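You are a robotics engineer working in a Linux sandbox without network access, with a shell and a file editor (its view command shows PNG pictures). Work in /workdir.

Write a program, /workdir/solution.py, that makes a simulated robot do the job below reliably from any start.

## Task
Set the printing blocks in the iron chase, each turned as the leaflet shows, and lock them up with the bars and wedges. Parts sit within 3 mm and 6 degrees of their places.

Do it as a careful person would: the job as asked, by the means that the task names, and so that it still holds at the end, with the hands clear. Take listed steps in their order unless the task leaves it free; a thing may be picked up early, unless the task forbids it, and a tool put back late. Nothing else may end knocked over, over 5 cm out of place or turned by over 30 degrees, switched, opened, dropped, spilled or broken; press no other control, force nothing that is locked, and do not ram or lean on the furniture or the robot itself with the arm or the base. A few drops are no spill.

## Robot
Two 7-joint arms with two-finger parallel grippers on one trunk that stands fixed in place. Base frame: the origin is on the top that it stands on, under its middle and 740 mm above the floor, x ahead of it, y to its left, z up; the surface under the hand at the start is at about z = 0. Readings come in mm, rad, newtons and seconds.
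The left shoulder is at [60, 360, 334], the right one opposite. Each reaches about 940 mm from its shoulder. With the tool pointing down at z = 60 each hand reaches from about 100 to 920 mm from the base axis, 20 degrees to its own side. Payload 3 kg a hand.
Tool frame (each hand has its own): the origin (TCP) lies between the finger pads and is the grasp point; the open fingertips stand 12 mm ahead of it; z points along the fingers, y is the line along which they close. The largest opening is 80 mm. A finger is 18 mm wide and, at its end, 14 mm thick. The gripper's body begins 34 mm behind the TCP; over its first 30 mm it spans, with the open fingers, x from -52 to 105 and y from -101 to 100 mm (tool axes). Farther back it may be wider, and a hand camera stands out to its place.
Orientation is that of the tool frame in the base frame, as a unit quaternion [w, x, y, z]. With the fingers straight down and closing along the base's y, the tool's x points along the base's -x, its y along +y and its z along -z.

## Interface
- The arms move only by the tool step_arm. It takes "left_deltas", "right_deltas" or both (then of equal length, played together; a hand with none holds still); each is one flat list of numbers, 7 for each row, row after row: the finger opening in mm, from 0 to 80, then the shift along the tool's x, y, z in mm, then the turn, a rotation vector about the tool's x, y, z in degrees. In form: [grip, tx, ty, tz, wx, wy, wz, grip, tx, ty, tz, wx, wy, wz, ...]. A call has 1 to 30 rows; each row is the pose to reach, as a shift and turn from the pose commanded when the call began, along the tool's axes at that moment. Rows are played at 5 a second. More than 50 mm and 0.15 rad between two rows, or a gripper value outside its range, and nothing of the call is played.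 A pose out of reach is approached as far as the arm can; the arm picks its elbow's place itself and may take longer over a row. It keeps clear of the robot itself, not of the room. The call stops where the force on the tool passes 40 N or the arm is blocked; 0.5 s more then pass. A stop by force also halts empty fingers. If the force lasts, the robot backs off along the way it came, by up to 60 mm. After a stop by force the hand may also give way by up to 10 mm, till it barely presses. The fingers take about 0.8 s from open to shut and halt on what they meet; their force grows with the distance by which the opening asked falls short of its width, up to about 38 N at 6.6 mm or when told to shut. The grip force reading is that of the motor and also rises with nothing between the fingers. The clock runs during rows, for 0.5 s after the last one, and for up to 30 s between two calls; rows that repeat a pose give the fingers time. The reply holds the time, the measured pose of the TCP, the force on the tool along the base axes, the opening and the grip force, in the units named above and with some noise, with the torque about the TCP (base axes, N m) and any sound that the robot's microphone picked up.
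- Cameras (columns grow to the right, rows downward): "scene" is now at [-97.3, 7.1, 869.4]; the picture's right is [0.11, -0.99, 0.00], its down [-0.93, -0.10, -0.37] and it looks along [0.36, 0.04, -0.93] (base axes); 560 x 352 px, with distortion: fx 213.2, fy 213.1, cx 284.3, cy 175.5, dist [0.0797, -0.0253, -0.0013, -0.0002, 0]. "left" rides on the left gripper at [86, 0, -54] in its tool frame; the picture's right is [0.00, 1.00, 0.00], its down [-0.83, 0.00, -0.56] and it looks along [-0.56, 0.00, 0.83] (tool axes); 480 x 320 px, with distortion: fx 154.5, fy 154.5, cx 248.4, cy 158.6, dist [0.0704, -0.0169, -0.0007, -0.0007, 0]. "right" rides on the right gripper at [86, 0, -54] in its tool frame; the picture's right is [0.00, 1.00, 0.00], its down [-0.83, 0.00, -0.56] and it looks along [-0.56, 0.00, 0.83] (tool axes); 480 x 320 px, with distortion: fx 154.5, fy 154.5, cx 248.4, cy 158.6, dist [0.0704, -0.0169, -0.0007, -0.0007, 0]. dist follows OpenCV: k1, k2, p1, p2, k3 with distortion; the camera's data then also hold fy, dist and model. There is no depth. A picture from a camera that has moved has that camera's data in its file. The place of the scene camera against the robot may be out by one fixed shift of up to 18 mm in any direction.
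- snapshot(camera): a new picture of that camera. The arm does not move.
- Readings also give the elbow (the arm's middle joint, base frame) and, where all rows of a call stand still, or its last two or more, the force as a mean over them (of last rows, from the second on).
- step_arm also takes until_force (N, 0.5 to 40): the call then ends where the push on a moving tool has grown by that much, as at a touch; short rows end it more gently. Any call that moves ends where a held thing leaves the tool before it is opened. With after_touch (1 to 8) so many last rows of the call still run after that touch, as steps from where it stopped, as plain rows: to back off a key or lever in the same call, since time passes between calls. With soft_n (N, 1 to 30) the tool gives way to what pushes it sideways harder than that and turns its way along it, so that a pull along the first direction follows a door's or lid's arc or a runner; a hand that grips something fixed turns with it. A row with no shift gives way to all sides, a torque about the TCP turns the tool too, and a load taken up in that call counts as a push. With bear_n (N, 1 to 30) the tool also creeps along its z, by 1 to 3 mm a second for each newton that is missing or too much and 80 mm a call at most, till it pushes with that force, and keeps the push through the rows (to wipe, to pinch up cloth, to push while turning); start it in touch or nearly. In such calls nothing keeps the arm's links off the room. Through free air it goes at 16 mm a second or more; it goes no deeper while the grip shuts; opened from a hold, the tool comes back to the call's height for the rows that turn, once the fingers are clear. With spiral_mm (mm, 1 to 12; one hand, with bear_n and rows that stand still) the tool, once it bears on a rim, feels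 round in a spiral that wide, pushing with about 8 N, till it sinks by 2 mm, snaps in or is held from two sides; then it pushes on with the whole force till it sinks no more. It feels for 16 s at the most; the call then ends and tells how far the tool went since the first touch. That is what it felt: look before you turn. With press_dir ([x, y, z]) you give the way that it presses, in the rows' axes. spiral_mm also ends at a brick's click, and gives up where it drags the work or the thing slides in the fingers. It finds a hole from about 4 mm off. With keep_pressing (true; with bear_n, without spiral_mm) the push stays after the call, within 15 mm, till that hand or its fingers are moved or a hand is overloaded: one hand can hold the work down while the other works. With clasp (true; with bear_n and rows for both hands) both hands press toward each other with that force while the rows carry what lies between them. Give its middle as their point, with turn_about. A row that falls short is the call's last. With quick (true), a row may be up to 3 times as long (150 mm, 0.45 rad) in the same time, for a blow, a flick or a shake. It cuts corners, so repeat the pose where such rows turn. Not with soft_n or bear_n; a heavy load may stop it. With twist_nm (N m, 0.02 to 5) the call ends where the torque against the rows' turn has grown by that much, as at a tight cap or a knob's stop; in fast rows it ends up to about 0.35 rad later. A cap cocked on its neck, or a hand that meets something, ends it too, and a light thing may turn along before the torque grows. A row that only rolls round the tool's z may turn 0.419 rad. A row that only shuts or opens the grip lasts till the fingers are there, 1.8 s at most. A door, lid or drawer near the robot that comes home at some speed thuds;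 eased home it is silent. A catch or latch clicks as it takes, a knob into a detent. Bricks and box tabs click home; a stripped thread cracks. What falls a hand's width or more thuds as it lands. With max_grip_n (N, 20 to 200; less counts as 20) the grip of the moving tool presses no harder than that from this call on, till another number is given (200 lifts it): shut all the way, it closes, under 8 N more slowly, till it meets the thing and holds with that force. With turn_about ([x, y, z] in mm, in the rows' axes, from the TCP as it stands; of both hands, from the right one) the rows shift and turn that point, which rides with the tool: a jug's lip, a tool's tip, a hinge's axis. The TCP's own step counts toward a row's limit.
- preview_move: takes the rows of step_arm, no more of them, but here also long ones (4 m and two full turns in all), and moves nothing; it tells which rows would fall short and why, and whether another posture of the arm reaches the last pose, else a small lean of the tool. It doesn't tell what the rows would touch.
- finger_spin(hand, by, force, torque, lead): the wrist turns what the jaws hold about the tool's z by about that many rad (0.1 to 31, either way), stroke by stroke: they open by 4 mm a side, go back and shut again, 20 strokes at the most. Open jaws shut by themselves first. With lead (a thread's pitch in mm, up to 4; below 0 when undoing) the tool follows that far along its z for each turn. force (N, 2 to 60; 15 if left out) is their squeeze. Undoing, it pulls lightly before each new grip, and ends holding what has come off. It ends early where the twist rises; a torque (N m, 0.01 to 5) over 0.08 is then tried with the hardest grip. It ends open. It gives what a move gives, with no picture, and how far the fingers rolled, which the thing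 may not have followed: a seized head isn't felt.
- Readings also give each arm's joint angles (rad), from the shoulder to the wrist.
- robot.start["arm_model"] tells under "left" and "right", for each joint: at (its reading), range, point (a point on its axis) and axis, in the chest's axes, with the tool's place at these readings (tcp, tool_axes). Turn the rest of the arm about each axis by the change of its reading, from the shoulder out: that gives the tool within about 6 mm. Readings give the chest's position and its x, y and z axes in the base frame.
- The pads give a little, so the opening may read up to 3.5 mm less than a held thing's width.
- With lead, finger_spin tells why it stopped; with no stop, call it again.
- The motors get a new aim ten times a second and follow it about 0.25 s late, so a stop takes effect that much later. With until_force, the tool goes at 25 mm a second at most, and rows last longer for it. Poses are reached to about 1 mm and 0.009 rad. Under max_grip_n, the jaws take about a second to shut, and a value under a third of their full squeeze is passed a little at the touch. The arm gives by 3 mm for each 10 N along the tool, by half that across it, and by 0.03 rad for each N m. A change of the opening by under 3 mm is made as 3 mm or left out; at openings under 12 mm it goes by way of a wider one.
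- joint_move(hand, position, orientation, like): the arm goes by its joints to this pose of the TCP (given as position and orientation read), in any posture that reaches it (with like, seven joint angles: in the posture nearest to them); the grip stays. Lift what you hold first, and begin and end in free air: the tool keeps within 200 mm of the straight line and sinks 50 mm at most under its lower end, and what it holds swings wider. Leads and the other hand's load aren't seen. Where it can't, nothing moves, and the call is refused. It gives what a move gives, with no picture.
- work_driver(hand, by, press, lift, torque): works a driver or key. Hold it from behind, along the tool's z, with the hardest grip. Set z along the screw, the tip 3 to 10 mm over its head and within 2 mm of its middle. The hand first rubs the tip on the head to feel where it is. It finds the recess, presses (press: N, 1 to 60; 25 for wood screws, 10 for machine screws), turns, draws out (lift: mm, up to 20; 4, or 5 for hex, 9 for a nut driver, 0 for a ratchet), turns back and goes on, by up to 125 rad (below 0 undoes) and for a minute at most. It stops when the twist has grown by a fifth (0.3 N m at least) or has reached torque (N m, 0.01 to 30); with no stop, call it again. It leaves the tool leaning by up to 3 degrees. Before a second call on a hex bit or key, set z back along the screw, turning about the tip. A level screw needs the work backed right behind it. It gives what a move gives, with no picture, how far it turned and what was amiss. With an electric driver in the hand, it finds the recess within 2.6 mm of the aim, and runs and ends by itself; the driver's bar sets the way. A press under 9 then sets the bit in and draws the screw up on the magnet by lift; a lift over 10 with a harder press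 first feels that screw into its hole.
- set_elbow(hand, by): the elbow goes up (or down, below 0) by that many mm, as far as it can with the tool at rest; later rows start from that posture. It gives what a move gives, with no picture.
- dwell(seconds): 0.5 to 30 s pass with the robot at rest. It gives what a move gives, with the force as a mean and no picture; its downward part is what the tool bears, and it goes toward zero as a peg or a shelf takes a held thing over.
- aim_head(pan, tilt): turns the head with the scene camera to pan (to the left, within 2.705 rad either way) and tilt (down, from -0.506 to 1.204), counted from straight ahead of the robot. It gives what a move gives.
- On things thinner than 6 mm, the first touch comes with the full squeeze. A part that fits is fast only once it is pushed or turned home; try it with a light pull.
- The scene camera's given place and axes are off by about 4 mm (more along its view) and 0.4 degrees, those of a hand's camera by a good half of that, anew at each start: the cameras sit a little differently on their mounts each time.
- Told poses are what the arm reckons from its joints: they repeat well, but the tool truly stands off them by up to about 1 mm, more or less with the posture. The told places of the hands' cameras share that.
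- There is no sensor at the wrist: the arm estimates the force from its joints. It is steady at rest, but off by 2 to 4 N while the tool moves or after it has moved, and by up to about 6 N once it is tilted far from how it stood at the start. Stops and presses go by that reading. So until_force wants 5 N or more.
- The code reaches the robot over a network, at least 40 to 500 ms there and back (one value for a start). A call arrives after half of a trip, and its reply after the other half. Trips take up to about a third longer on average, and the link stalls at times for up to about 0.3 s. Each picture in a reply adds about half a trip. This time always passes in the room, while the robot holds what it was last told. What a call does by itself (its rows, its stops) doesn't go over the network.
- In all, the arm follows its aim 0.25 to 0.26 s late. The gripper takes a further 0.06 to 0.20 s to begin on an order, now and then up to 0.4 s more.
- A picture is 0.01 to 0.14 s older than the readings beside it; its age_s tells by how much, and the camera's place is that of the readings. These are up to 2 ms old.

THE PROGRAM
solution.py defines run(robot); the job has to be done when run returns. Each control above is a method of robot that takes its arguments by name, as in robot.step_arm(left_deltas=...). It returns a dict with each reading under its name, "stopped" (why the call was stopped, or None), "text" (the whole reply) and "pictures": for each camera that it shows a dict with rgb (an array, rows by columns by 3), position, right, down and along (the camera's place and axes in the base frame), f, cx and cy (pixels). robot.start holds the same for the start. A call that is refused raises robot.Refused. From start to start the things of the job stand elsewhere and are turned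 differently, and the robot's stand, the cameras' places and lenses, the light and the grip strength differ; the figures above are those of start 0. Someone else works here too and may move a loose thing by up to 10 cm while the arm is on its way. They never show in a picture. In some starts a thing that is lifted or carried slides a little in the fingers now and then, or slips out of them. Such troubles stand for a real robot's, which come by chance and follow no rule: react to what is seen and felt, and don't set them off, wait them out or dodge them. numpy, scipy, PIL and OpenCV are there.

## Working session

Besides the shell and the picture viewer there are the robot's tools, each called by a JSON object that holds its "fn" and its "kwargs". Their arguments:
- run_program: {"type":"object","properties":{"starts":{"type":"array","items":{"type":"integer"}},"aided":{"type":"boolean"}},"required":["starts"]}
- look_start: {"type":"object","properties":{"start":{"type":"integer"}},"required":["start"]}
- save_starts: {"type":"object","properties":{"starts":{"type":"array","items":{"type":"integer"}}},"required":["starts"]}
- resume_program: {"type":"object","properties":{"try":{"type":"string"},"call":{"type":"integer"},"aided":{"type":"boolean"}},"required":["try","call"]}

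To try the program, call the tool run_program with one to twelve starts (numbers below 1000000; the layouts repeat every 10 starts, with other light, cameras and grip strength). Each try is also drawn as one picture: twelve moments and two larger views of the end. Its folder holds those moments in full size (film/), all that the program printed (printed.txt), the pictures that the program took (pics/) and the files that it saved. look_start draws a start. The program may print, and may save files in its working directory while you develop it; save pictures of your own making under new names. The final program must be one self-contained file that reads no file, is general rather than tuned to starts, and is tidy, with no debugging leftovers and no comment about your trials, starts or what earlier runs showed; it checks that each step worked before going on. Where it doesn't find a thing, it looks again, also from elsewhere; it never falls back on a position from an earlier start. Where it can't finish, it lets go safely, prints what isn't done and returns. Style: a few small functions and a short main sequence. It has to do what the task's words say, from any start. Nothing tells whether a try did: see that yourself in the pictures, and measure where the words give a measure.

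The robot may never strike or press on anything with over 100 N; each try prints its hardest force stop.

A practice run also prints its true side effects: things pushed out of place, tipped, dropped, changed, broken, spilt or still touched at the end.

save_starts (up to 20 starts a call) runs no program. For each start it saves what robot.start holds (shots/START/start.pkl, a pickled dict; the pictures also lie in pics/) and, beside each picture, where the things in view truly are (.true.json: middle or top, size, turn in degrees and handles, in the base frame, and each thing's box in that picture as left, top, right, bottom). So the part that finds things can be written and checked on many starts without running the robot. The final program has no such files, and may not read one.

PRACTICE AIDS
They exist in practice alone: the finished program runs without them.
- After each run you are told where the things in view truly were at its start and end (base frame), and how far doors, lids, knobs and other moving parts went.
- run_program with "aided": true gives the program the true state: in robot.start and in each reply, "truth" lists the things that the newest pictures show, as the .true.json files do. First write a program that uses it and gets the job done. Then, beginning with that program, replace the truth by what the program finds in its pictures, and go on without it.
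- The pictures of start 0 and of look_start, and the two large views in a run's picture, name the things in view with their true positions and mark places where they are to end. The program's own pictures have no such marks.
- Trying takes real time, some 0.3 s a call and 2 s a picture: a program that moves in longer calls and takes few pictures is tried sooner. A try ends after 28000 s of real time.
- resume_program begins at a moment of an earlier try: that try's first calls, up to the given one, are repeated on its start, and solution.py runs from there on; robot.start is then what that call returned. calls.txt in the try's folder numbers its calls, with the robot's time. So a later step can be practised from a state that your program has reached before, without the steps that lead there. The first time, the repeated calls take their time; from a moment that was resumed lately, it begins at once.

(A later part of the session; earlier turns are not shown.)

```bash
cd /workdir; cat dev/p1_geometry.py dev/p2_vision.py
```

```text
"""Sets the printing blocks in the chase as the leaflet shows and locks them up.

Lengths are in mm, angles of frames in degrees, joint angles in rad. Poses are 4 x 4 matrices.
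"""
from collections import Counter, namedtuple
from contextlib import suppress
from itertools import combinations, product

import cv2
import numpy as np
from scipy import ndimage
from scipy.sparse.csgraph import dijkstra
from scipy.spatial.transform import Rotation

inv = np.linalg.inv
RNG = np.random.default_rng(0)


class Stuck(Exception):
    """There is no way to go on."""


class Trouble(Exception):
    """A step did not work out."""


class Lost(Trouble):
    """A part is not where it was thought to be."""

    def __init__(self, part, how):
        super().__init__(f"a {part.kind} {how}")
        self.part = part


# ---------------------------------------------------------------- geometry

def frame(x=0, y=0, z=0, yaw=0, pitch=0, roll=0):
    """A pose, or a stack of poses if arrays are given."""
    v = np.stack(np.broadcast_arrays(x, y, z, yaw, pitch, roll), -1).astype(float)
    pose = np.zeros(v.shape[:-1] + (4, 4))
    pose[..., :3, :3] = Rotation.from_euler("ZYX", v[..., 3:], degrees=True).as_matrix()
    pose[..., :3, 3], pose[..., 3, 3] = v[..., :3], 1
    return pose


def apply(pose, points):
    return np.asarray(points, float) @ np.swapaxes(pose[..., :3, :3], -1, -2) + pose[..., None, :3, 3]


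def raised(pose, mm):
    return frame(z=mm) @ pose


def heading(pose):
    return np.degrees(np.arctan2(pose[1, 0], pose[0, 0]))


def difference(a, b):
    """The shift and the rotation vector from pose a to pose b, in a's axes."""
    step = inv(a) @ b
    return step[:3, 3], Rotation.from_matrix(step[:3, :3]).as_rotvec(degrees=True)


def close(a, b, mm, degrees):
    shift, turn = difference(a, b)
    return np.linalg.norm(shift) <= mm and np.linalg.norm(turn) <= degrees


def grid(*axes):
    return np.stack(np.meshgrid(*axes, indexing="ij"), -1).reshape(-1, len(axes)).astype(float)


class Box:
    def __init__(self, pose, size):
        self.pose, self.half = pose, np.array(size) / 2

    def distance(self, points):
        out = np.abs((points - self.pose[:3, 3]) @ self.pose[:3, :3]) - self.half
        return np.linalg.norm(np.maximum(out, 0), axis=-1) + np.minimum(out.max(-1), 0)

    def hides(self, eye, points, margin):
        """Whether the box, grown by the margin, lies between the eye and each point."""
        eye, points = apply(inv(self.pose), [eye]), apply(inv(self.pose), points)
        cuts = (np.array([[[-1]], [[1]]]) * (self.half + margin) - eye) / (points - eye + 1e-9)
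        enter, leave = cuts.min(0).max(1), cuts.max(0).min(1)
        return (enter < leave) & (enter < 1) & (leave > 0)


class Fence(Box):
    """An upright cylinder that the robot keeps its hands out of. It hides nothing."""

    def distance(self, points):
        x, y, z = np.moveaxis(points - self.pose[:3, 3], -1, 0)
        return np.maximum(np.hypot(x, y) - self.half[0], abs(z) - self.half[2])

    def hides(self, eye, points, margin):
        return np.zeros(len(points), bool)


def room(centres, radii, boxes):
    """For each set of balls, the least gap to the table and the boxes."""
    gaps = [(centres[..., 2] - radii).min(1)]
    low, high = centres.min(0) - radii[:, None], centres.max(0) + radii[:, None]
    for box in boxes:
        reach = np.abs(box.pose[:3, :3]) @ box.half + 30
        near = ((low < box.pose[:3, 3] + reach) & (high > box.pose[:3, 3] - reach)).all(1)
        if near.any():
            gaps.append((box.distance(centres[:, near]) - radii[near]).min(1))
    return np.min(gaps, 0)


DOWN = frame(pitch=180)


# ---------------------------------------------------------------- the job

# The chase's frame lies on the table under its middle, x to the far side and y to the left.
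INNER, OUTER = np.array([175.5, 221]) / 2, np.array([210, 255]) / 2
FLOOR, RIM = 6, 18
NOTCH_WIDTH, NOTCH_DEPTH = 31, 5.5
NEAR_NOTCHES, RIGHT_NOTCH = (65.0, -25.6), 19.7
LEAFLETS, LEAFLET_LEAN = ((422, 302), (303, 264)), 29

BLOCKS, BARS = ("leaf", "petal", "ring", "wave"), ("short bar", "long bar")
SIZES = {"short bar": (134, 14, 14), "long bar": (218, 14, 14), "wedge": (30, 30, 25), **dict.fromkeys(BLOCKS, (45, 45, 28))}
SAME_AFTER = {"leaf": 90, "petal": 360, "ring": 90, "wave": 360, "short bar": 180, "long bar": 180, "wedge": 90}
# The ranges of hue and warmth that a part's top shows.
TINTS = {"leaf": ((-1, -.3), (.1, 1)), "petal": ((.17, .8), (.25, 1.3)), "ring": ((.18, .7), (-.2, .45)),
         "wave": ((-.05, .17), (-.35, .35)), "wedge": ((-.01, .2), (.25, 1.1)),
         "short bar": ((-.25, .02), (.17, 1.1)), "long bar": ((-.25, .02), (.17, 1.1))}
# How far the hue of a part's body lies from the table's.
HUES = {"leaf": -.4, "petal": .4, "ring": .4, "wave": .13, "wedge": .14, **dict.fromkeys(BARS, -.11)}

# The leaflet's rows, from the far one on, each from the left: kind and turn.
PATTERN = [[("leaf", 0), ("petal", 180), ("petal", 90), ("leaf", 0)],
           [("ring", 0), ("petal", -90), ("petal", 0), ("ring", 0)],
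           [("wave", 0), ("wave", 0), ("wave", 0), ("wave", 0)]]


class Part(Box):
    def __init__(self, kind, pose):
        super().__init__(pose, SIZES[kind])
        self.kind, self.rating = kind, 0

    def top(self):
        return self.pose[2, 3] + np.abs(self.pose[2, :3]) @ self.half

    def stands(self):
        """Whether it lies face up and level, on the table or on the chase's floor."""
        return self.pose[2, 2] > .9 and self.top() < 2 * self.half[2] + FLOOR + 4

    def as_standing(self):
        """In this part's frame, the pose of a standing one whose top is as high."""
        return inv(self.pose) @ frame(*self.pose[:2, 3], self.top() - self.half[2], heading(self.pose))

    def poses_alike(self):
        return self.pose @ frame(yaw=np.arange(0, 360, SAME_AFTER[self.kind]))

    def nearest_alike(self, pose):
        """Of the poses that look the same as this part's, the one that is turned least from the given one."""
        return max(self.poses_alike(), key=lambda alike: alike[:3, 0] @ pose[:3, 0])


def places():
    """Every part at its place in the chase's frame, in the leaflet's order."""
    far, left = INNER
    spots = [(kind, far - 22.5 - 45 * r, left - 22.5 - 45 * c, turn)
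             for r, row in enumerate(PATTERN) for c, (kind, turn) in enumerate(row)]
    spots += [("short bar", far - 67.5, left - 187, 0), ("long bar", far - 142, 0, 90)]
    spots += [("wedge", far - 165, y, 0) for y in NEAR_NOTCHES] + [("wedge", RIGHT_NOTCH, left - 210.2, 90)]
    return [Part(kind, frame(x, y, FLOOR + SIZES[kind][2] / 2, turn)) for kind, x, y, turn in spots]


PLACES = places()


# ---------------------------------------------------------------- pictures

def sample(image, pixels):
    at = pixels.astype(np.float32).reshape(len(pixels), -1, 2)
    found = cv2.remap(image, at, None, cv2.INTER_CUBIC, borderMode=cv2.BORDER_REPLICATE)
    return found.reshape(pixels.shape[:-1] + image.shape[2:])


class View:
    """A hand camera's picture, with what the gripper hides of it."""

    def __init__(self, picture, tool, opening, mount, chase=None):
        self.lens, self.image, self.blurred = picture, picture["rgb"].astype(np.float32), {}
        self.tool, self.chase, correction = tool, chase, tool @ mount @ inv(tool)
        self.eye = apply(correction, [picture["position"]])[0]
        self.axes = np.array([picture["right"], picture["down"], picture["along"]]) @ correction[:3, :3].T
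        self.cover = [Box(tool @ frame(z=-70), (48, 204, 72))]
        for side in (-1, 1):
            self.cover += [Box(tool @ frame(0, side * (opening / 2 + 7), 3), (18, 14, 18)),
                           Box(tool @ frame(0, side * (opening / 2 + 17), -20), (21, 20, 30))]

    def pixels(self, points):
        local = (points - self.eye) @ self.axes.T
        x, y = np.moveaxis(np.clip(local[..., :2] / np.maximum(local[..., 2:], 1), -1.75, 1.75), -1, 0)
        k1, k2, p1, p2, k3 = self.lens["dist"]
        r = np.minimum(x * x + y * y, 3.2)
        gain = 1 + r * (k1 + r * (k2 + r * k3))
        return np.stack([self.lens["cx"] + self.lens["f"] * (x * gain + 2 * p1 * x * y + p2 * (r + 2 * x * x)),
                         self.lens["cy"] + self.lens["fy"] * (y * gain + 2 * p2 * x * y + p1 * (r + 2 * y * y))], -1)

    def colours(self, pixels, blur):
        if blur not in self.blurred:
            self.blurred[blur] = cv2.GaussianBlur(self.image, (0, 0), blur)
        return np.maximum(sample(self.blurred[blur], pixels), 0)

    def sees(self, points, boxes=(), margin=1):
        flat = points.reshape(-1, 3)
        pixels = self.pixels(flat)
        seen = ((pixels > 2) & (pixels < np.array(self.image.shape[1::-1]) - 3)).all(1)
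        for box, grow in [(b, 1.5) for b in self.cover] + [(b, margin) for b in boxes]:
            seen &= ~box.hides(self.eye, flat, grow)
        return seen.reshape(points.shape[:-1])

    def plane(self, xs, ys, z, blur):
        """The colours on a level grid, and its points."""
        points = grid(xs, ys, [z]).reshape(len(xs), len(ys), 3)
        return self.colours(self.pixels(points), blur), points

    def grain(self, point):
        """The size of a pixel at this point."""
        return max((point - self.eye) @ self.axes[2], 40) / self.lens["f"]


def tint(colours):
    """Hue (green to purple) and warmth (blue to orange); the light changes mostly the warmth."""
    red, green, blue = np.moveaxis(np.log(colours + 8), -1, 0)
    return .8 * red + .6 * blue - 1.4 * green, .6 * red - .8 * blue + .2 * green


def coloured_like(kind, colours, margin=0):
    hue, warmth = tint(colours)
    (h0, h1), (w0, w1) = np.add(TINTS[kind], (-margin, margin))
    return (h0 < hue) & (hue < h1) & (w0 < warmth) & (warmth < w1)


def ink(kind, x, y):
    """Where a block's face is inked."""
    big, small = np.maximum(abs(x), abs(y)), np.minimum(abs(x), abs(y))
    if kind == "leaf":
        leaves = big - small < 9.5 * np.sin(np.pi * np.minimum((big + small + 3) / 40, 1))
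        return leaves | (np.hypot(big - 15.8, small) < 2.5)
    if kind == "ring":
        return (abs(np.hypot(x, y) - 18) < 2) | (np.hypot(big - 7.9, small) < 5.3)
    if kind == "wave":
        lower = np.hypot(x + 22.7, abs(y) - 22.5)
        radius = np.where(lower < 24.4, lower, np.hypot(x + 5, y))
        return (radius < 22.5) & (radius % 6.3 < 3.7)
    radius, off = np.hypot(x - 22.7, y - 22.7), abs(np.arctan2(22.7 - y, 22.7 - x) % (np.pi / 8) - np.pi / 16)
    along, across = radius * np.cos(off) - 34.8, radius * np.sin(off)
    return (radius < 9.9) | (radius > 12.6) & (along < 0) & (across < 6 + .19 * along) | (np.hypot(along, across) < 6)


def face_shade(kind, points, blur):
    """How light a block's face is at these points, when blurred by so many mm."""
    x, y = np.mgrid[-32:32.1:.5, -32:32.1:.5]
    shade = np.where(np.maximum(abs(x), abs(y)) > 22.5, .1, 1. - ink(kind, x, y))
    return ndimage.map_coordinates(ndimage.gaussian_filter(shade, 2 * blur), (points[..., :2].T + 32) * 2, order=1).T


def print_rating(view, kind, pose, boxes, blur):
    """A function that rates poses of a block near this one by the likeness of its print."""
    points = grid(np.linspace(-21, 21, 20), np.linspace(-21, 21, 20), [14.5])
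    points, eye = points[view.sees(apply(pose, points), boxes)], apply(inv(pose), [view.eye])[0]
    if len(points) < 240 or eye[2] < .35 * np.linalg.norm(eye):
        return None
    near = np.exp(-np.sum((points[:, None] - points) ** 2, -1) / (60 * blur ** 2))

    def detail(values):
        values = values - values @ (near / near.sum(0))
        return values / (np.linalg.norm(values, axis=-1, keepdims=True) + .05)
    wanted = detail(np.log(face_shade(kind, points * 1.02, .85 * blur * view.grain(pose[:3, 3])) + .5))
    return lambda poses: detail(np.log(view.colours(view.pixels(apply(poses, points)), blur - .6)[..., 1] + 10)) @ wanted


def chase_edges(eye):
    """The chase's outer edge, and the top and foot of the inner walls that face the eye."""
    (x, y), half, deep = INNER, NOTCH_WIDTH / 2, NOTCH_DEPTH
    line = [(x, y), (-x, y)]
    for at in NEAR_NOTCHES:
        line += [(-x, at + half), (-x - deep, at + half), (-x - deep, at - half), (-x, at - half)]
    line += [(-x, -y), (RIGHT_NOTCH - half, -y), (RIGHT_NOTCH - half, -y - deep),
             (RIGHT_NOTCH + half, -y - deep), (RIGHT_NOTCH + half, -y), (x, -y), (x, y)]
    edges = []
    for a, b in zip(np.array(line), np.array(line[1:])):
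        inward = (b - a)[::-1] * [-1, 1] / np.linalg.norm(b - a)
        if inward @ (eye[:2] - a) > .15 * eye[2]:
            edges += [(np.r_[a, z], np.r_[b, z]) for z in (FLOOR, RIM)]
    corners = np.c_[OUTER * [(1, 1), (-1, 1), (-1, -1), (1, -1), (1, 1)], np.full(5, RIM)]
    return edges + list(zip(corners, corners[1:]))


def box_edges(kind):
    """The ends of a part's edges, and the ways in which their faces look. A wedge tapers at its foot."""
    ends = np.array([(a, b) for a, b in combinations(grid(*[(-1, 1)] * 3), 2) if (a != b).sum() == 1])
    outward, ends = ends.mean(1), ends * (np.array(SIZES[kind]) - .4) / 2
    if kind == "wedge":
        ends[outward[:, 2] < 0, :, :2] *= .77
        ends[outward[:, 2] == 0, 0, 2] += 7
    return ends, outward


def facing(kind, eyes):
    """Which of a part's edges are seen from eyes that are given in its frame."""
    ends, outward = box_edges(kind)
    return ((eyes - ends[:, 0]) * outward).max(-1) > .1 * np.linalg.norm(eyes, axis=-1)


def across(pixels, length):
    """Steps of this length at right angles to rows of pixels."""
    normal = (pixels[..., -1:, :] - pixels[..., :1, :])[..., ::-1] * [1, -1]
    return normal * length / (np.linalg.norm(normal, axis=-1, keepdims=True) + 1e-6)


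def edge_rating(view, kind, pose, boxes, blur):
    """A function that rates poses near this one by the contrast along the edges that are in sight."""
    eye, pieces = apply(inv(pose), [view.eye])[0], []
    for a, b in chase_edges(eye) if kind == "chase" else box_edges(kind)[0][facing(kind, eye)]:
        count = int(np.ceil(np.sqrt(np.linalg.norm(b - a) / 6)))
        pieces += list(np.linspace(a, b, 4 * count + 2)[1:-1].reshape(count, 4, 3))
    pieces = np.reshape(pieces, (-1, 4, 3))
    pieces = pieces[view.sees(apply(pose, pieces), boxes).all(1)]
    if len(pieces) < 6:
        return None
    pixels = view.pixels(apply(pose, pieces))
    step, light = across(pixels, blur), view.colours(pixels, 6).mean((1, 2)) + 20

    def rate(poses):
        at = view.pixels(apply(poses, pieces.reshape(-1, 3))).reshape(len(poses), -1, 4, 2)
        change = (view.colours(at + step, blur) - view.colours(at - step, blur)).mean(2)
        contrast = np.linalg.norm(change, axis=-1) / light
        return (contrast / (contrast + .5)).mean(1)
    return rate


def climb(rate, spread, rounds, count=80):
    """The best rated values within about this spread, and their rating."""
    tries, limit = RNG.uniform(-1, 1, (4 * count, len(spread))) * spread, 1.5 * np.array(spread)
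    for _ in range(rounds):
        ratings = rate(tries)
        best = tries[np.argsort(-ratings)[:count // 6]]
        mix = RNG.normal(size=(count, len(best))) / np.sqrt(len(best))
        tries = np.vstack([best[:1], best[:4].mean(0) + 1.2 * mix @ (best - best[0])]).clip(-limit, limit)
    return best[0], ratings.max()


def joint_rating(views, kind, pose, boxes, blur):
    """A function that rates poses near this one in all the views that show it, or None."""
    raters = [(print_rating if kind in BLOCKS else edge_rating)(view, kind, pose, boxes, blur) for view in views]
    if any(raters):
        return lambda poses: np.mean([rate(poses) for rate in raters if rate], 0)
    return None


def fit(views, kind, pose, boxes, slack):
    """The pose that the views show within the slack (x, y, z, yaw, pitch, roll) of this one, and its rating."""
    rating, slack = 0, np.array(slack, float)
    rounds, count = (14, 90) if slack.all() else (6, 42) if kind in BLOCKS else (9, 80)
    for blur, spread, pull in ((2.0, slack, .04 / slack[0]), (1.0, np.minimum(slack, 2.5), 0)):
        rate = joint_rating(views, kind, pose, boxes, blur)
        if not rate:
            return pose, 0
        best, rating = climb(lambda tries: rate(pose @ frame(*tries.T)) - pull * np.hypot(*tries.T[:2]),
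                             spread, rounds, count)
        pose = pose @ frame(*best)
    return pose, rating


def find_chase(view):
    """The chase's pose, and its rating, in a view from high up: it is grey where the table around it is blue."""
    colours, points = view.plane(np.arange(90, 520, 2), np.arange(-450, 450, 2), RIM, 1)
    warmth = tint(colours)[1]
    grey = np.clip(warmth - np.median(warmth), 0, .12)
    shape = np.pad(np.ones(OUTER.astype(int), np.float32), 10)
    _, _, _, (j, i) = cv2.minMaxLoc(cv2.matchTemplate(grey, shape, cv2.TM_CCOEFF))
    x, y, _ = points[i + len(shape) // 2, j + len(shape.T) // 2]
    return fit([view], "chase", frame(x, y), (), (4, 4, 0, 6, 0, 0))


def calibrate(views, chase):
    """The correction of a camera's mount, and the chase's pose, that agree best with views from all round."""
    mount = np.eye(4)
    for blur, mm, tilt in ((2.5, 6, 0), (1.5, 2, 0), (1, .7, .3)):
        raters = [(edge_rating(view, "chase", chase, (), blur), view.tool) for view in views]

        def poses(values):
            x, y, z, pitch, roll, *place = values.T
            return mount @ frame(x, y, z, 0, pitch, roll), chase @ frame(place[0], place[1], 0, place[2])

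        def rate(tries):
            mounts, chases = poses(tries)
            return np.mean([rater(tool @ inv(tool @ mounts) @ chases) for rater, tool in raters], 0)
        best, rating = climb(rate, (mm, mm, mm, tilt, tilt, mm, mm, mm / 2), 20, 120)
        mount, chase = poses(best)
    return mount, chase, rating


def find_leaflet(views, width, length):
    """A box behind a leaflet's leaning front, which is lighter than what lies around it, and its rating."""
    def outline(grow):
        y, z = np.array([[-1, 1, 1, -1, -1], [-1, -1, 1, 1, -1]]) * [[width / 2 + grow], [length / 2 + grow]]
        corners = np.c_[0 * y, y, z + length / 2]
        return np.linspace(corners[:-1], corners[1:], 12)[1:-1].reshape(-1, 3)

    def rate(spots, reach):
        points = apply(frame(*spots.T[:2], 0, spots[:, 2], LEAFLET_LEAN), np.vstack([outline(-reach), outline(reach)]))
        light = np.log([view.colours(view.pixels(points), 1)[..., 0] + 10 for view in views])
        return np.clip(light[..., :40] - light[..., 40:], -.5, .5).mean((0, 2))
    spots = grid(np.arange(440, 640, 8), np.arange(-600, 601, 12), np.arange(-20, 21, 4))
    spot = spots[np.concatenate([rate(some, 9) for some in np.array_split(spots, 20)]).argmax()]
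    best, rating = climb(lambda tries: rate(spot + tries, 4), (8, 12, 4), 8)
    x, y, yaw = spot + best
    return Box(frame(x, y, 0, yaw, LEAFLET_LEAN) @ frame(60, 0, length / 2), (120, width, length)), rating


def guess_blocks(view, kind, xs, ys):
    """Poses on a 2 mm grid where colour and print are roughly those of a block of this kind."""
    colours, _ = view.plane(xs, ys, 28, 1)
    picture, yaws = np.log(colours[..., 1] + 10), np.arange(0, SAME_AFTER[kind], 10)
    patch = grid(np.arange(-26, 27, 2), np.arange(-26, 27, 2), [0]).reshape(27, 27, 3)
    shapes = [np.log(face_shade(kind, apply(frame(yaw=-yaw), patch), 2.5) + .5) for yaw in yaws]
    likeness = np.array([cv2.matchTemplate(picture, np.float32(shape), cv2.TM_CCOEFF_NORMED) for shape in shapes])
    best = likeness.max(0) * coloured_like(kind, cv2.blur(colours, (15, 15))[13:-13, 13:-13])
    return [frame(xs[i + 13], ys[j + 13], 14, yaws[likeness[:, i, j].argmax()])
            for i, j in np.argwhere((best == ndimage.maximum_filter(best, 15)) & (best > .56))]


def guess_wood(view, kind, xs, ys, boxes):
    """Poses on a 2 mm grid where patches have the colour and roughly the size of a bar or wedge."""
    length, width, height = SIZES[kind]
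    colours, points = view.plane(xs, ys, height / 2, .7)
    wood = coloured_like(kind, colours)
    wood[wood] = view.sees(points[wood], boxes, 3)
    patches, count = ndimage.label(ndimage.binary_opening(wood, np.ones((4, 4))))
    for patch in range(1, count + 1):
        centre, sides, turn = cv2.minAreaRect(np.float32(points[patches == patch][:, :2]))
        if .8 * length < max(sides) < length + 2.2 * height and .6 * width < min(sides) < width + 1.6 * height:
            turn += 90 * (sides[1] > sides[0])
            yield from frame(*centre, height / 2, turn + np.arange(0, 90 if kind == "wedge" else 1, 18))


def runs_on(view, bar, colour, boxes):
    """Whether a bar's colour is also seen beyond one of its ends."""
    beyond = apply(bar.pose, grid([-1, 1], [-.3, .3], [.99]) * (bar.half + [10, 0, 0]))
    clear = view.sees(beyond, boxes) & ~bar.hides(view.eye, beyond + 30 * (beyond - view.eye), 2)
    there = view.colours(view.pixels(beyond), .7)
    off = np.c_[np.transpose(tint(there)) - tint(colour), np.log((there[:, 0] + 8) / (colour[0] + 8))]
    return (np.abs(off[clear]) < (.1, .25, .7)).all(1).any()


def looks_right(view, part, boxes):
    """Whether most of a part's top is in sight and has its colour."""
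    span = np.linspace(-.7, .7, 9)
    top = apply(part.pose, grid(span, span, [1]) * part.half)
    seen = view.sees(top, boxes)
    if seen.mean() < .5:
        return False
    colour = view.colours(view.pixels(top), .7)[seen].mean(0)
    return coloured_like(part.kind, colour, .02) and not (part.kind in BARS and runs_on(view, part, colour, boxes))


def measure(views, kind, pose, boxes, slack):
    """The part that the views show near this pose, with a rating that is above 1 where it is surely one."""
    pose, rating = fit(views, kind, pose, boxes, slack)
    part = Part(kind, pose)
    if np.mean([looks_right(view, part, boxes) for view in views]) >= .5:
        part.rating = rating / (.67 if kind in BLOCKS else .25)
    return part


def find_parts(view, kinds, middle, reach, boxes):
    """The parts that a view shows on the table, within a reach (x, y) of a point."""
    xs, ys = (np.arange(-r, r, 2) + m for m, r in zip(middle, reach))
    found = []
    for kind in sorted(kinds, key=lambda kind: kind not in BLOCKS):
        guesses = guess_blocks(view, kind, xs, ys) if kind in BLOCKS else guess_wood(view, kind, xs, ys, boxes + found)
        parts = [measure([view], kind, pose, boxes, (5, 5, 0, 10, 0, 0)) for pose in guesses]
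        found = best_apart(found + parts)
    return found


def stain(view, kind, boxes):
    """A picture of how much of a kind's hue a view shows; it counts for less where known parts lie."""
    hue = tint(cv2.GaussianBlur(view.image, (0, 0), 1.2))[0]
    share = np.interp((hue - np.median(hue[40:200, 140:340])) / HUES[kind], [.1, .8, 2.2, 3.2], [0, 1, 1, 0])
    weight = np.ones(hue.shape)
    for part in filter(lambda box: isinstance(box, Part), boxes):
        corners = view.pixels(apply(part.pose, grid(*[(-1, 1)] * 3) * (part.half + 2)))
        cv2.fillConvexPoly(weight, cv2.convexHull(np.int32(corners)), .4)
    return cv2.GaussianBlur(np.float32(share * weight), (0, 0), 1.5)


def shape_rating(stains, kind, poses, boxes, blur):
    """Rates poses of any attitude: contrast along the edges, the part's hue within them, not sunk into anything."""
    ends, edges, hue = box_edges(kind)[0], [], []
    points = np.linspace(ends[:, 0], ends[:, 1], 9, axis=1)
    within = apply(poses, points[:, 2::4].reshape(-1, 3) * (1 - 7 / np.array(SIZES[kind])))
    for view, stained in stains.items():
        at = view.pixels(apply(poses, points[:, 1::2].reshape(-1, 3))).reshape(len(poses), -1, 4, 2)
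        one, other = (view.colours(at + across(at, side), blur).mean(2) for side in (blur, -blur))
        contrast = np.linalg.norm(one - other, axis=-1) / ((one + other).mean(-1) / 2 + 20)
        weights = facing(kind, apply(inv(poses), [view.eye])) * np.linalg.norm(ends[:, 0] - ends[:, 1], axis=1) ** .5
        edges.append(np.average(contrast / (contrast + .5), 1, weights + 1e-9))
        hue.append(sample(stained, view.pixels(within)).mean(1))
    body = apply(poses, np.vstack([*points[:, ::2], points[:, 4] / 3]))
    sunk = np.minimum(room(body, np.full(body.shape[1], -1.5), boxes), 0)
    return np.mean(edges, 0) * (np.mean(hue, 0) + .5) / .4 + .08 * sunk


def likely_poses(stains, kind, spot, boxes, count):
    """Poses of any attitude around a spot, centred where all views show the part's hue."""
    voxels = grid(*(np.arange(-150, 150, 5) + at for at in spot[:2]), np.arange(5, 65, 5)).reshape(60, 60, 12, 3)
    seen = np.array([view.sees(voxels) for view in stains])
    filled = np.where(seen, [sample(stained, view.pixels(voxels)) for view, stained in stains.items()], 1).min(0)
    filled *= (seen.sum(0) >= max(len(seen) - 1, 2)) & (np.min([box.distance(voxels) for box in boxes], 0) > 2)
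    weight = ndimage.gaussian_filter(filled, min(SIZES[kind]) / 16, mode="constant").ravel().astype(float) ** 4 + 1e-30
    centres = RNG.choice(voxels.reshape(-1, 3), count, p=weight / weight.sum()) + RNG.uniform(-2.5, 2.5, (count, 3))
    pitch, roll = RNG.normal(0, 8 if kind in BARS else 22, (2, count)) * RNG.integers(0, 2, count)
    over = frame(roll=RNG.choice([0, 90, 180], count))
    poses = frame(*centres.T, RNG.uniform(0, 360, count), pitch) @ (frame() if kind in BARS else frame(roll=roll) @ over)
    poses[:, 2, 3] = np.maximum(centres[:, 2], np.abs(poses[:, 2, :3]) @ SIZES[kind] / 2)
    return poses


def busy(views, pose):
    """Above 0 if a block's face shows a print at this pose, below 0 if it is plain, 0 if it is out of sight."""
    face = apply(pose, grid(np.arange(-15, 16, 2), np.arange(-15, 16, 2), [14]))
    light = [np.log(view.colours(view.pixels(face), .7)[:, 1] + 10) for view in views
             if (view.eye - face[0]) @ pose[:3, 2] > .25 * np.linalg.norm(view.eye - face[0])]
    return sum(np.abs(np.diff(values)).mean() - .04 for values in light)


def find_fallen(views, kind, spot, boxes):
    """The part, in any attitude, that views from several sides show around a spot."""
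    stains = {view: stain(view, kind, boxes) for view in views}
    poses = likely_poses(stains, kind, spot, boxes, 12000)
    stains = {view: stains[view] for view in views if view.sees(poses[:, :3, 3]).mean() > .6} or stains
    rough = np.concatenate([shape_rating(stains, kind, some, boxes, 2.5) for some in np.split(poses, 12)])
    spread, part = np.array([1, 1, 1, *[100 / SIZES[kind][0]] * 2, 2.5 * (kind not in BARS)]), Part(kind, poses[0])
    for pose in poses[np.argsort(-rough)[:16]]:
        for blur, mm in ((2, 5), (1, 1.5)):
            best, rating = climb(lambda tries: shape_rating(stains, kind, pose @ frame(*tries.T), boxes, blur),
                                 mm * spread, 9, 48)
            pose = pose @ frame(*best)
        if rating > part.rating:
            part.pose, part.rating = pose, rating
    if kind in BLOCKS:
        part.pose = max(part.pose @ frame(roll=[0, 180]), key=lambda pose: busy(views, pose))
    if not part.stands():
        return part
    x, y, z = part.pose[:3, 3]
    turns = heading(part.pose) + np.arange(0, 360 if kind in BLOCKS else 1, 90)
    poses = frame(x, y, part.half[2] + FLOOR * (z > part.half[2] + FLOOR / 2), turns)
    return max((measure(views, kind, pose, boxes, (3, 3, 0, 4, 0, 0)) for pose in poses), key=lambda part: part.rating)


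def best_apart(parts):
    """The best rated of these parts, leaving out doubtful ones and those that overlap a better one."""
    kept = []
    for part in sorted(parts, key=lambda part: (part.kind != "long bar", -part.rating)):
        inner = apply(part.pose, grid(np.linspace(-.8, .8, 15), [-.5, .5], [0]) * part.half)
        if part.rating > 1 and all(other.distance(inner).min() > 0 for other in kept):
            kept.append(part)
    return kept
```

```bash
cd /workdir; cat dev/p3_arm.py dev/p4_cell.py
```

```text
# ---------------------------------------------------------------- arms

def balls(radius, *axes):
    points = grid(*axes)
    return np.c_[points, np.full(len(points), radius)]


# The camera's place, and the gripper's body, its rear box and its camera as balls (x, y, z, radius), in the tool's frame.
CAMERA = (86, 0, -54)
GRIPPER = np.vstack([balls(26, [0], np.linspace(-82, 82, 7), [-54]), balls(38, [0], np.linspace(-70, 70, 5), [-82]),
                     balls(21, [-38], [-18, 0, 18], [-52, -72]),
                     [[*CAMERA, 26], [62, 0, -88, 20], [40, 0, -112, 22], [0, 0, -125, 62]]])


def finger_balls(opening):
    one = np.vstack([balls(4, [-6, 0, 6], [4, 12], [9, 3, -3]), balls(9, [-3, 3], [13], [-11]),
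                     balls(11, [-2, 2], [17], [-24])]) + [0, opening / 2, 0, 0]
    return np.vstack([one, one * [1, -1, 1, 1]])


def load_balls(part, held):
    """Balls along the edges of a part that is held at this pose in the tool's frame."""
    x, y, z = part.half - 2
    ring = balls(4, np.linspace(-x, x, 2 + int(x / 7)), np.linspace(-y, y, 2 + int(y / 7)), [-z, z])
    return np.c_[apply(held, ring[:, :3]), ring[:, 3]]


class Chain:
    """One arm's kinematics and its links as balls."""

    def __init__(self, model, chest):
        self.zero = np.array(model["at"])
        self.low, self.high = np.array(model["range"]).T
        self.point, self.axis = np.array(model["point"]) + chest, np.array(model["axis"])
        self.axis /= np.linalg.norm(self.axis, axis=1, keepdims=True)
        self.tool = frame(*(np.array(model["tcp"]) + chest))
        self.tool[:3, :3] = Rotation.from_matrix(np.transpose(model["tool_axes"])).as_matrix()
        self.shoulder, self.mirror = self.point[0], np.sign(self.axis[0, 2])
        shoulder, _, upper, elbow, wrist, _, flange = self.point
        fore = self.axis[4] * np.sign(self.axis[4] @ (elbow - wrist))
        plate = self.axis[5] * self.mirror
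        links = [(0, shoulder + s * self.axis[1], 62) for s in (-70, 0, 70)]
        links += [(1, shoulder + t * (upper - shoulder), 66) for t in (.25, .5, .75)]
        links += [(2, elbow + s * self.axis[3], 62) for s in (-55, 0, 55)]
        links += [(4, wrist + s * fore, 62) for s in (300, 220)] + [(4, wrist + 140 * fore + 50 * plate, 56)]
        links += [(4, wrist + s * fore + 80 * plate, 48) for s in (70, 0)] + [(5, wrist, 58)]
        links += [(5, flange - s * self.tool[:3, 2], 52) for s in (60, 110)]
        self.link, self.centre, self.radius = map(np.array, zip(*links))

    def frames(self, q):
        """For a stack of postures, how each link has moved."""
        out = np.tile(np.eye(4), (len(q), 7, 1, 1))
        turns = Rotation.from_rotvec(((q - self.zero)[..., None] * self.axis).reshape(-1, 3))
        out[..., :3, :3] = turns.as_matrix().reshape(-1, 7, 3, 3)
        out[..., :3, 3] = self.point - (out[..., :3, :3] @ self.point[..., None])[..., 0]
        for j in range(1, 7):
            out[:, j] = out[:, j - 1] @ out[:, j]
        return out

    def forward(self, q):
        return self.frames(np.atleast_2d(q))[:, 6] @ self.tool

    def balls(self, q, extra):
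        """The centres and radii of the links' balls, then of the gripper's and the extra ones."""
        frames, hand = self.frames(q), np.vstack([GRIPPER, extra])
        links = apply(frames[:, self.link], self.centre[:, None])[:, :, 0]
        return (np.concatenate([links, apply(frames[:, 6] @ self.tool, hand[:, :3])], 1),
                np.r_[self.radius, hand[:, 3]])

    def solve(self, goal, q, rounds=25):
        """Postures for the goal from these first guesses, and which of them reach it."""
        for _ in range(rounds):
            frames = self.frames(q)
            tool = frames[:, 6] @ self.tool
            axes = (frames[..., :3, :3] @ self.axis[..., None])[..., 0]
            lever = tool[:, None, :3, 3] - apply(frames, self.point[:, None])[:, :, 0]
            jacobian = np.concatenate([np.cross(axes, lever) / 300, axes], 2)
            turn = Rotation.from_matrix(goal[..., :3, :3] @ np.swapaxes(tool[:, :3, :3], 1, 2)).as_rotvec()
            miss = np.c_[(goal[..., :3, 3] - tool[:, :3, 3]) / 300, turn]
            if np.abs(miss).max() < 1e-4:
                break
            square = np.swapaxes(jacobian, 1, 2) @ jacobian + 5e-4 * np.eye(6)
            step = (jacobian @ np.linalg.solve(square, miss[..., None]))[..., 0]
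            step /= np.maximum(1, np.abs(step).max(1, keepdims=True) / .5)
            q = np.clip(q + step, self.low + .07, self.high - .07)
        return q, np.linalg.norm(miss, axis=1) < 2e-3

    def guesses(self, goal):
        away = goal[:3, 3] - self.shoulder
        azimuth = np.arctan2(away[1], away[0])
        roll = (self.mirror * (azimuth - np.arctan2(-goal[0, 1], goal[1, 1])) + .8 + np.pi) % (2 * np.pi) - np.pi - .8
        return np.array([[self.mirror * azimuth - swing, .2, swing, 2.3, twist, .7, roll + whole]
                         for swing, twist, whole in product((0, -.8, .8), (0, -1, 1), (0, -2 * np.pi * np.sign(roll)))])

    def strain(self, q):
        """How far postures are from an easy one: elbow up, wrist straight, joints off their ends."""
        room = np.minimum(q - self.low, self.high - q)
        return np.abs(q[:, 2]) * .5 + np.abs(q[:, 4]) + 6 * np.maximum(.25 - room, 0).sum(1)

    def parked(self, facing):
        """The posture with the hand high and ahead, and the shoulder's narrow side turned to a point."""
        away = facing[:2] - self.shoulder[:2]
        turn = self.mirror * ((np.arctan2(away[1], away[0]) + np.pi / 2) % np.pi - np.pi / 2)
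        return np.array([turn, -.12, -turn, 1.85, 0, 1.34, 0])


def robot_boxes():
    """The camera post, its head facing ahead, and the feet of both arms."""
    boxes = [Box(frame(z=22), (96, 96, 46)), Box(frame(z=65), (140, 74, 44)), Box(frame(-20, 0, 92), (220, 58, 28)),
             Box(frame(-92, 0, 485, pitch=-11.3), (74, 34, 790)), Box(frame(-130, 0, 870), (140, 120, 100))]
    for y in (360, -360):
        boxes += [Box(frame(0, y, 10), (190, 192, 20)), Box(frame(-10, y, 55), (150, 150, 110)),
                  Fence(frame(60, y, 80), (194, 194, 160))]
        boxes += [Box(frame(60, y, z, turn), (2 * r, .83 * r, height))
                  for z, height, r in ((30, 60, 76), (150, 300, 62)) for turn in (0, 45, 90, 135)]
    return boxes


def clearance(chain, q, extra, boxes, other):
    """The least gap for each posture: to the table, the boxes, the other arm's balls and the arm itself."""
    centres, radii = chain.balls(q, extra)
    gaps = [room(centres[:, 6:], radii[6:], boxes)]
    for (a, ra), (b, rb) in (((centres[:, 3:], radii[3:]), other),
                             ((centres[:, 12:], radii[12:]), (centres[:, :6], radii[:6]))):
        square = (a * a).sum(-1)[..., None] + (b * b).sum(-1)[:, None] - 2 * a @ np.swapaxes(b, 1, 2)
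        gaps.append((np.sqrt(np.maximum(square, 0)) - ra[:, None] - rb).min((1, 2)))
    return np.min(gaps, 0)


class Arm:
    """One arm's readings and moves."""

    def __init__(self, robot, hand, readings):
        self.robot, self.hand, self.readings = robot, hand, readings
        self.chain = Chain(readings["arm_model"][hand], np.array(readings["chest position"]))
        self.grip, self.mount, self.chase, self.held = 80, np.eye(4), None, None

    def read(self, name):
        return np.array(self.readings[f"{self.hand}_{name}"])

    def pose(self):
        pose = frame(*self.read("position"))
        pose[:3, :3] = Rotation.from_quat(self.read("orientation"), scalar_first=True).as_matrix()
        return pose

    def view(self):
        picture = self.robot.snapshot(camera=self.hand)["pictures"][self.hand]
        return View(picture, self.pose(), self.read("opening"), self.mount, self.chase)

    def holds(self, part):
        return abs(self.read("opening") - SIZES[part.kind][1] + .5) < 3.5

    def note(self, reply):
        """Takes in a reply; False if its call was stopped."""
        self.readings.update(reply)
        if self.held and not self.holds(self.held):
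            part, self.held = self.held, None
            part.pose = self.pose()
            raise Lost(part, "slipped out of the fingers")
        return not reply["stopped"]

    def rows(self, poses):
        rows = [np.r_[self.grip, np.r_[difference(self.pose(), pose)]] for pose in poses]
        return {f"{self.hand}_deltas": np.ravel(rows).tolist()}

    def play(self, poses, **options):
        return self.note(self.robot.step_arm(**self.rows(poses), **options))

    def move(self, *goals, speed=80, **options):
        """Moves in straight lines through the goals; False if it is stopped or falls short."""
        poses, last = [], self.pose()
        for goal in goals:
            shift, turn = difference(last, goal)
            count = int(max(np.linalg.norm(shift) * 5 / speed, np.linalg.norm(turn) / 7)) + 1
            for share in np.arange(1, count + 1) / count:
                step = frame(*shift * share)
                step[:3, :3] = Rotation.from_rotvec(turn * share, degrees=True).as_matrix()
                poses.append(last @ step)
            last = goal
        parts = np.array_split(poses, (len(poses) + 29) // 30)
        return all(self.play(some, **options) for some in parts) and close(self.pose(), last, 6, 3)

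    def set_grip(self, opening):
        if opening != self.grip:
            self.grip = opening
            self.play([self.pose()] * 2)

    def swing(self, q):
        """Goes by the joints to this posture. Close to the robot's body that is refused: there it goes in steps."""
        start = self.read("joint angles")
        for share in (1, .8, .5):
            like = start + share * (q - start)
            goal = self.chain.forward(like)[0]
            turn = Rotation.from_matrix(goal[:3, :3]).as_quat(scalar_first=True)
            with suppress(self.robot.Refused):
                self.note(self.robot.joint_move(hand=self.hand, position=goal[:3, 3].tolist(),
                                                orientation=turn.tolist(), like=like.tolist()))
                arrived = close(self.pose(), goal, 6, 3)
                if share == 1 or not arrived:
                    return arrived
                break
        poses = self.chain.forward(np.linspace(self.read("joint angles"), q, 8)[1:])
        with suppress(self.robot.Refused):
            return "fall short" not in self.robot.preview_move(**self.rows(poses))["text"] and self.move(*poses)
        return False


def find_route(chain, start, goal, gap):
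    """Postures to go through so that straight joint moves keep clear; gap(postures) tells how clear."""
    nodes = np.array([start, goal])
    for spread in (0, 6, 25, 70, 140):
        if spread:
            share = RNG.choice([0, 0, .25, .5, .75, 1, 1], 50)[:, None]
            between = start + share * (goal - start)
            shifts = frame(*RNG.normal(0, spread, (2, 50)), RNG.uniform(0, 50 + 2 * spread, 50))
            poses = shifts @ chain.forward(between)
            vias, _ = chain.solve(poses, between, 8)
            nodes = np.vstack([nodes, vias[gap(vias) > 15]])
        room = np.minimum(gap(nodes), 12)
        tools = chain.forward(nodes)[:, :3, 3]
        span = np.linalg.norm(tools[:, None] - tools, axis=2) + 120 * np.linalg.norm(nodes[:, None] - nodes, axis=2)
        cost, checked = span + 150, set()
        for _ in range(80):
            before = dijkstra(cost, indices=0, return_predecessors=True)[1]
            if before[1] < 0:
                break
            route = [1]
            while route[0]:
                route.insert(0, before[route[0]])
            for a, b in set(zip(route, route[1:])) - checked:
                share = np.linspace(0, 1, int(span[a, b] / 15) + 3)
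                need = np.minimum(room[a] + .1 * span[a, b] * share, room[b] + .1 * span[a, b] * (1 - share))
                if (gap(nodes[a] + share[:, None] * (nodes[b] - nodes[a])) < np.minimum(need, 12) - 2).any():
                    cost[a, b] = cost[b, a] = 0
                    break
                checked.add((a, b))
            else:
                return nodes[route[1:]]
    return None


# ---------------------------------------------------------------- the workplace

HOVER = 50
NO_BALLS = np.zeros((0, 4))


def above(tool, mm=HOVER):
    """The pose, so many mm higher, from which the tool goes along its fingers to this one."""
    return tool @ frame(z=mm / tool[2, 2])


class Cell:
    """What is known of the workplace, and moves that keep clear of it."""

    def __init__(self, robot):
        self.robot, self.readings = robot, dict(robot.start)
        self.arms = [Arm(robot, hand, self.readings) for hand in ("left", "right")]
        self.chase, self.loose, self.laid, self.rim, self.failed = frame(300), [], [], [], []
        self.fixed = robot_boxes() + [Box(frame(800, 0, 500), (100, 3000, 1000))]
        self.leaflets = [Box(frame(620, 0, 135), (280, 1600, 270))]

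    def other(self, arm):
        return self.arms[arm is self.arms[0]]

    def boxes(self, but=None):
        return self.fixed + self.leaflets + self.rim + [part for part in self.loose + self.laid if part is not but]

    def solids(self, but=None):
        return [box for box in self.boxes(but) if not isinstance(box, Fence)]

    def gap(self, arm, extra, boxes, rest):
        other = self.other(arm).chain.balls(rest[None], finger_balls(80))
        return lambda q: clearance(arm.chain, q, extra, boxes, other)

    def posture(self, arm, poses, extra, boxes, margin=2.5, guess=None):
        """The easiest posture at the first pose from which the arm gets clear through them all, or None."""
        poses, hand = np.array(poses), np.vstack([GRIPPER, extra])
        tried = any(arm is failed and close(pose, poses[0], 8, 8) for failed, pose in self.failed)
        if tried or room(apply(poses, hand[:, :3]), hand[:, 3], boxes).min() < min(margin, 2.5):
            return None
        gap = self.gap(arm, extra, boxes, self.other(arm).chain.parked(poses[0][:3, 3]))
        q, good = arm.chain.solve(poses[0], arm.chain.guesses(poses[0]) if guess is None else guess[None])
        first = q = q[good]
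        for pose in poses:
            if len(q):
                q, good = arm.chain.solve(pose, q, 8)
                good &= gap(q) > margin
                first, q = first[good], q[good]
        return first[arm.chain.strain(first).argmin()] if len(q) else None

    def awkwardness(self, arm, q):
        """How strained a posture is, and how close it comes to the robot's body."""
        rest = self.other(arm).chain.parked(arm.chain.forward(q)[0, :3, 3])
        gap = self.gap(arm, NO_BALLS, self.fixed, rest)(q[None])[0]
        return arm.chain.strain(q[None])[0] + max(30 - gap, 0) / 8

    def swing(self, arm, q, load=NO_BALLS):
        """Takes one arm to a posture, above all that may lie on the table."""
        if np.abs(q - arm.read("joint angles")).max() < .02:
            return
        boxes = self.boxes() + [Box(frame(300, 0, 17), (900, 1800, 34))]
        extra = np.vstack([finger_balls(arm.read("opening")), load])
        gap = self.gap(arm, extra, boxes, self.other(arm).read("joint angles"))
        for _ in range(2):
            route = find_route(arm.chain, arm.read("joint angles"), q, gap)
            if route is not None and all(arm.swing(via) for via in route):
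                return
        self.failed.append((arm, arm.chain.forward(q)[0]))
        raise Trouble(f"the {arm.hand} arm finds no way")

    def travel(self, arm, q, load=NO_BALLS):
        """Takes this arm to a posture, with the other one parked out of its way."""
        other = self.other(arm)
        now, rest = other.read("joint angles"), other.chain.parked(arm.chain.forward(q)[0, :3, 3])
        at_rest = np.abs(now - rest)[[1, 3]].max() < .1
        in_way = np.abs(now - rest).max() > .1 and self.gap(arm, NO_BALLS, [], now)(q[None]) < 45
        if in_way or not at_rest:
            if np.linalg.norm(arm.pose()[:2, 3] - other.chain.shoulder[:2]) < 280:
                aside = frame(320, .25 * arm.chain.shoulder[1], 120) @ DOWN
                self.swing(arm, self.posture(arm, [aside], NO_BALLS, []), load)
            self.swing(other, rest)
        self.swing(arm, q, load)

    def view_from(self, pose):
        """A view with a hand at this pose, or None if no arm gets there."""
        for arm in self.arms[::1 if pose[1, 3] > -100 else -1]:
            q = self.posture(arm, [pose], finger_balls(80), self.boxes())
            if q is not None:
                with suppress(Trouble):
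                    self.travel(arm, q)
                    return arm.view()
        return None

    def overview(self, y, tilt, turn=0):
        return self.view_from(frame(340, y, 330, turn, tilt) @ DOWN)

    def views_around(self, spot):
        """Close views of a spot from up to four sides."""
        views, sights, spot = [], [], np.array([*spot[:2], 20])
        for roll, tilt, mm, turn in product((0, 30, -30), (-12, 10, 30, 50, -35), (130, 220), range(0, 360, 45)):
            pose = frame(*spot, turn, tilt, roll) @ frame(z=mm) @ DOWN
            eye = apply(pose, [CAMERA])[0]
            sight = (eye - spot) / np.linalg.norm(eye - spot)
            wanted = len(views) < 4 and sight[2] > .6 and all(sight @ other < .82 for other in sights)
            view = wanted and not any(box.hides(eye, [spot], 3) for box in self.fixed) and self.view_from(pose)
            if view:
                views.append(view)
                sights.append(sight)
        return views

    def in_chase(self, pose, margin=0):
        return Box(self.chase, (*2 * INNER, 200)).distance(pose[:3, 3]) < margin

    def surplus(self):
        count = Counter(part.kind for part in self.loose + self.laid)
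        count.subtract(place.kind for place in PLACES)
        return count

    def missing(self):
        return list(-self.surplus())

    def take_in(self, view):
        """Brings the loose parts up to date from a view."""
        middle = np.clip(view.eye[1], self.chase[1, 3] - 200, self.chase[1, 3] + 200)
        kinds = {part.kind for part in self.loose} | set(self.missing())
        found = find_parts(view, kinds, (280, middle), (360, 400), self.fixed + self.leaflets + self.rim + self.laid)
        for part in found:
            if self.in_chase(part.pose):
                part.pose = fit([view], part.kind, raised(part.pose, FLOOR), self.boxes(), (5, 5, 0, 3, 0, 0))[0]
        self.loose = best_apart(found + self.loose)
        for part in list(self.loose):
            if self.surplus()[part.kind] > 0 and part not in found and gone(view, part, self.boxes(part)):
                self.loose.remove(part)

    def refresh(self, views, parts, mm):
        """Brings the poses of standing parts up to date from close views; returns those that are not seen."""
        unseen = []
        for part in filter(Part.stands, parts):
            slack = (mm, mm, 0, 4 if part.kind in BARS else 12, 0, 0)
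            seen = measure(views, part.kind, part.pose, self.boxes(part), slack)
            log("  look", part.kind, np.r_[difference(part.pose, seen.pose)][[0, 1, 5]], "rating %.2f" % seen.rating, on=part is parts[0])
            if seen.rating > 1:
                part.pose = seen.pose
            else:
                unseen.append(part)
        return unseen

    def near(self, point, but=None):
        return [part for part in self.loose if part is not but and part.distance(point) < 130]

    def look_closely(self, kind, spot):
        """Looks round a spot for a part in any attitude, and then round the part itself if it lies off to a side."""
        for _ in range(3):
            views = self.views_around(spot)
            if len(views) < 3:
                return
            self.refresh(views, self.near(np.r_[spot[:2], 0]), 12)
            part = find_fallen(views, kind, spot, self.solids())
            log("  closely", kind, len(views), spot[:2], "->", part.pose[:3, 3], "tilt %.0f" % np.degrees(np.arccos(part.pose[2, 2].clip(-1, 1))), "rating %.2f" % part.rating, "t", self.readings["time"])
            centred = np.linalg.norm(part.pose[:2, 3] - spot[:2]) < 50
            if part.rating > (1 if centred or part.stands() else 1.5):
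                self.loose.append(part)
                return
            if centred or part.rating < .9:
                return
            spot = part.pose[:3, 3]

    def search(self, near):
        """Looks from one place after another, from near this point on, till no part is missing."""
        spots = [(self.chase[1, 3] + side, tilt, turn) for turn in (0, 35, -35)
                 for side in (0, 350, -350, 180, -180, 470, -470) for tilt in (34, 5)]
        for spot in sorted(spots, key=lambda spot: abs(spot[0] - near[1]) + 20 * abs(spot[2])):
            view = self.missing() and self.overview(*spot)
            if view:
                self.take_in(view)
        spots = grid([120, 270, 420], self.chase[1, 3] + np.arange(-450, 451, 180))
        for spot in sorted(spots, key=lambda spot: np.linalg.norm(spot - near[:2])):
            for kind in self.missing():
                self.look_closely(kind, spot)

    def find_again(self, part):
        self.loose.remove(part)
        if part.kind in self.missing():
            self.look_closely(part.kind, part.pose[:3, 3])
        self.search(part.pose[:3, 3])


def gone(view, part, boxes):
    """Whether a view shows bare table where a part was."""
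    top = apply(part.pose, grid([-.6, 0, .6], [-.3, .3], [1]) * part.half)
    return view.sees(top, boxes).all() and measure([view], part.kind, part.pose, boxes, (6, 6, 0, 5, 0, 0)).rating < .7


def find_the_chase(cell):
    for y, tilt in product((0, 180, -180), (34, 20)):
        view = cell.overview(y, tilt)
        chase, rating = find_chase(view) if view else (None, 0)
        if rating > .27:
            return chase
    raise Trouble("the chase is not to be seen")


def calibrate_arm(cell, arm):
    """Rolls the hand above the chase to learn how its camera sits and where the chase is for this arm."""
    away = cell.chase[:2, 3] - arm.chain.shoulder[:2]
    for shift in np.outer([0, 30, 60, -40, 90], away / np.linalg.norm(away)):
        poses = frame(*cell.chase[:2, 3] + shift, 115, np.arange(0, 360, 30)) @ DOWN
        q = next((q for q in (cell.posture(arm, [pose], finger_balls(80), cell.boxes()) for pose in poses) if q is not None), None)
        if q is None:
            continue
        views = []
        for q[6] in np.arange(-2, 2) * np.pi / 2:
            cell.travel(arm, q)
            views.append(arm.view())
        mount, chase, rating = calibrate(views, cell.chase)
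        if rating > .38:
            arm.mount, arm.chase, cell.chase = mount, chase, chase
            return
    raise Trouble(f"the {arm.hand} camera does not show the chase clearly")


def survey(cell):
    """Finds the chase, the leaflets and all parts, and calibrates both hand cameras."""
    for arm in cell.arms:
        arm.move(raised(arm.pose(), max(400 - arm.pose()[2, 3], 1)), speed=200)
    cell.readings.update(cell.robot.aim_head(pan=0, tilt=1.1))
    cell.chase = find_the_chase(cell)
    cell.fixed.append(Box(cell.chase @ frame(0, 760, 500), (2000, 100, 1000)))
    for arm in cell.arms:
        calibrate_arm(cell, arm)
    for side, (dx, dy) in product((-1, 1), np.eye(2)):
        middle, thick = side * (INNER + OUTER) / 2, OUTER - INNER
        size = (*np.where([dx, dy], thick, 2 * OUTER), RIM)
        cell.rim.append(Box(cell.chase @ frame(dx * middle[0], dy * middle[1], RIM / 2), size))
    spots = [(cell.chase[1, 3] + side, tilt) for side in (-350, 0, 350) for tilt in (34, 0)]
    views = [view for view in (cell.overview(*spot) for spot in spots) if view]
    leaflets = [find_leaflet([view for view in views if view.axes[2, 0] > .3], *size) for size in LEAFLETS]
    if min(rating for _, rating in leaflets) > .2:
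        cell.leaflets = [box for box, _ in leaflets]
    for view in views:
        cell.take_in(view)
    cell.search(cell.chase[:3, 3])
```

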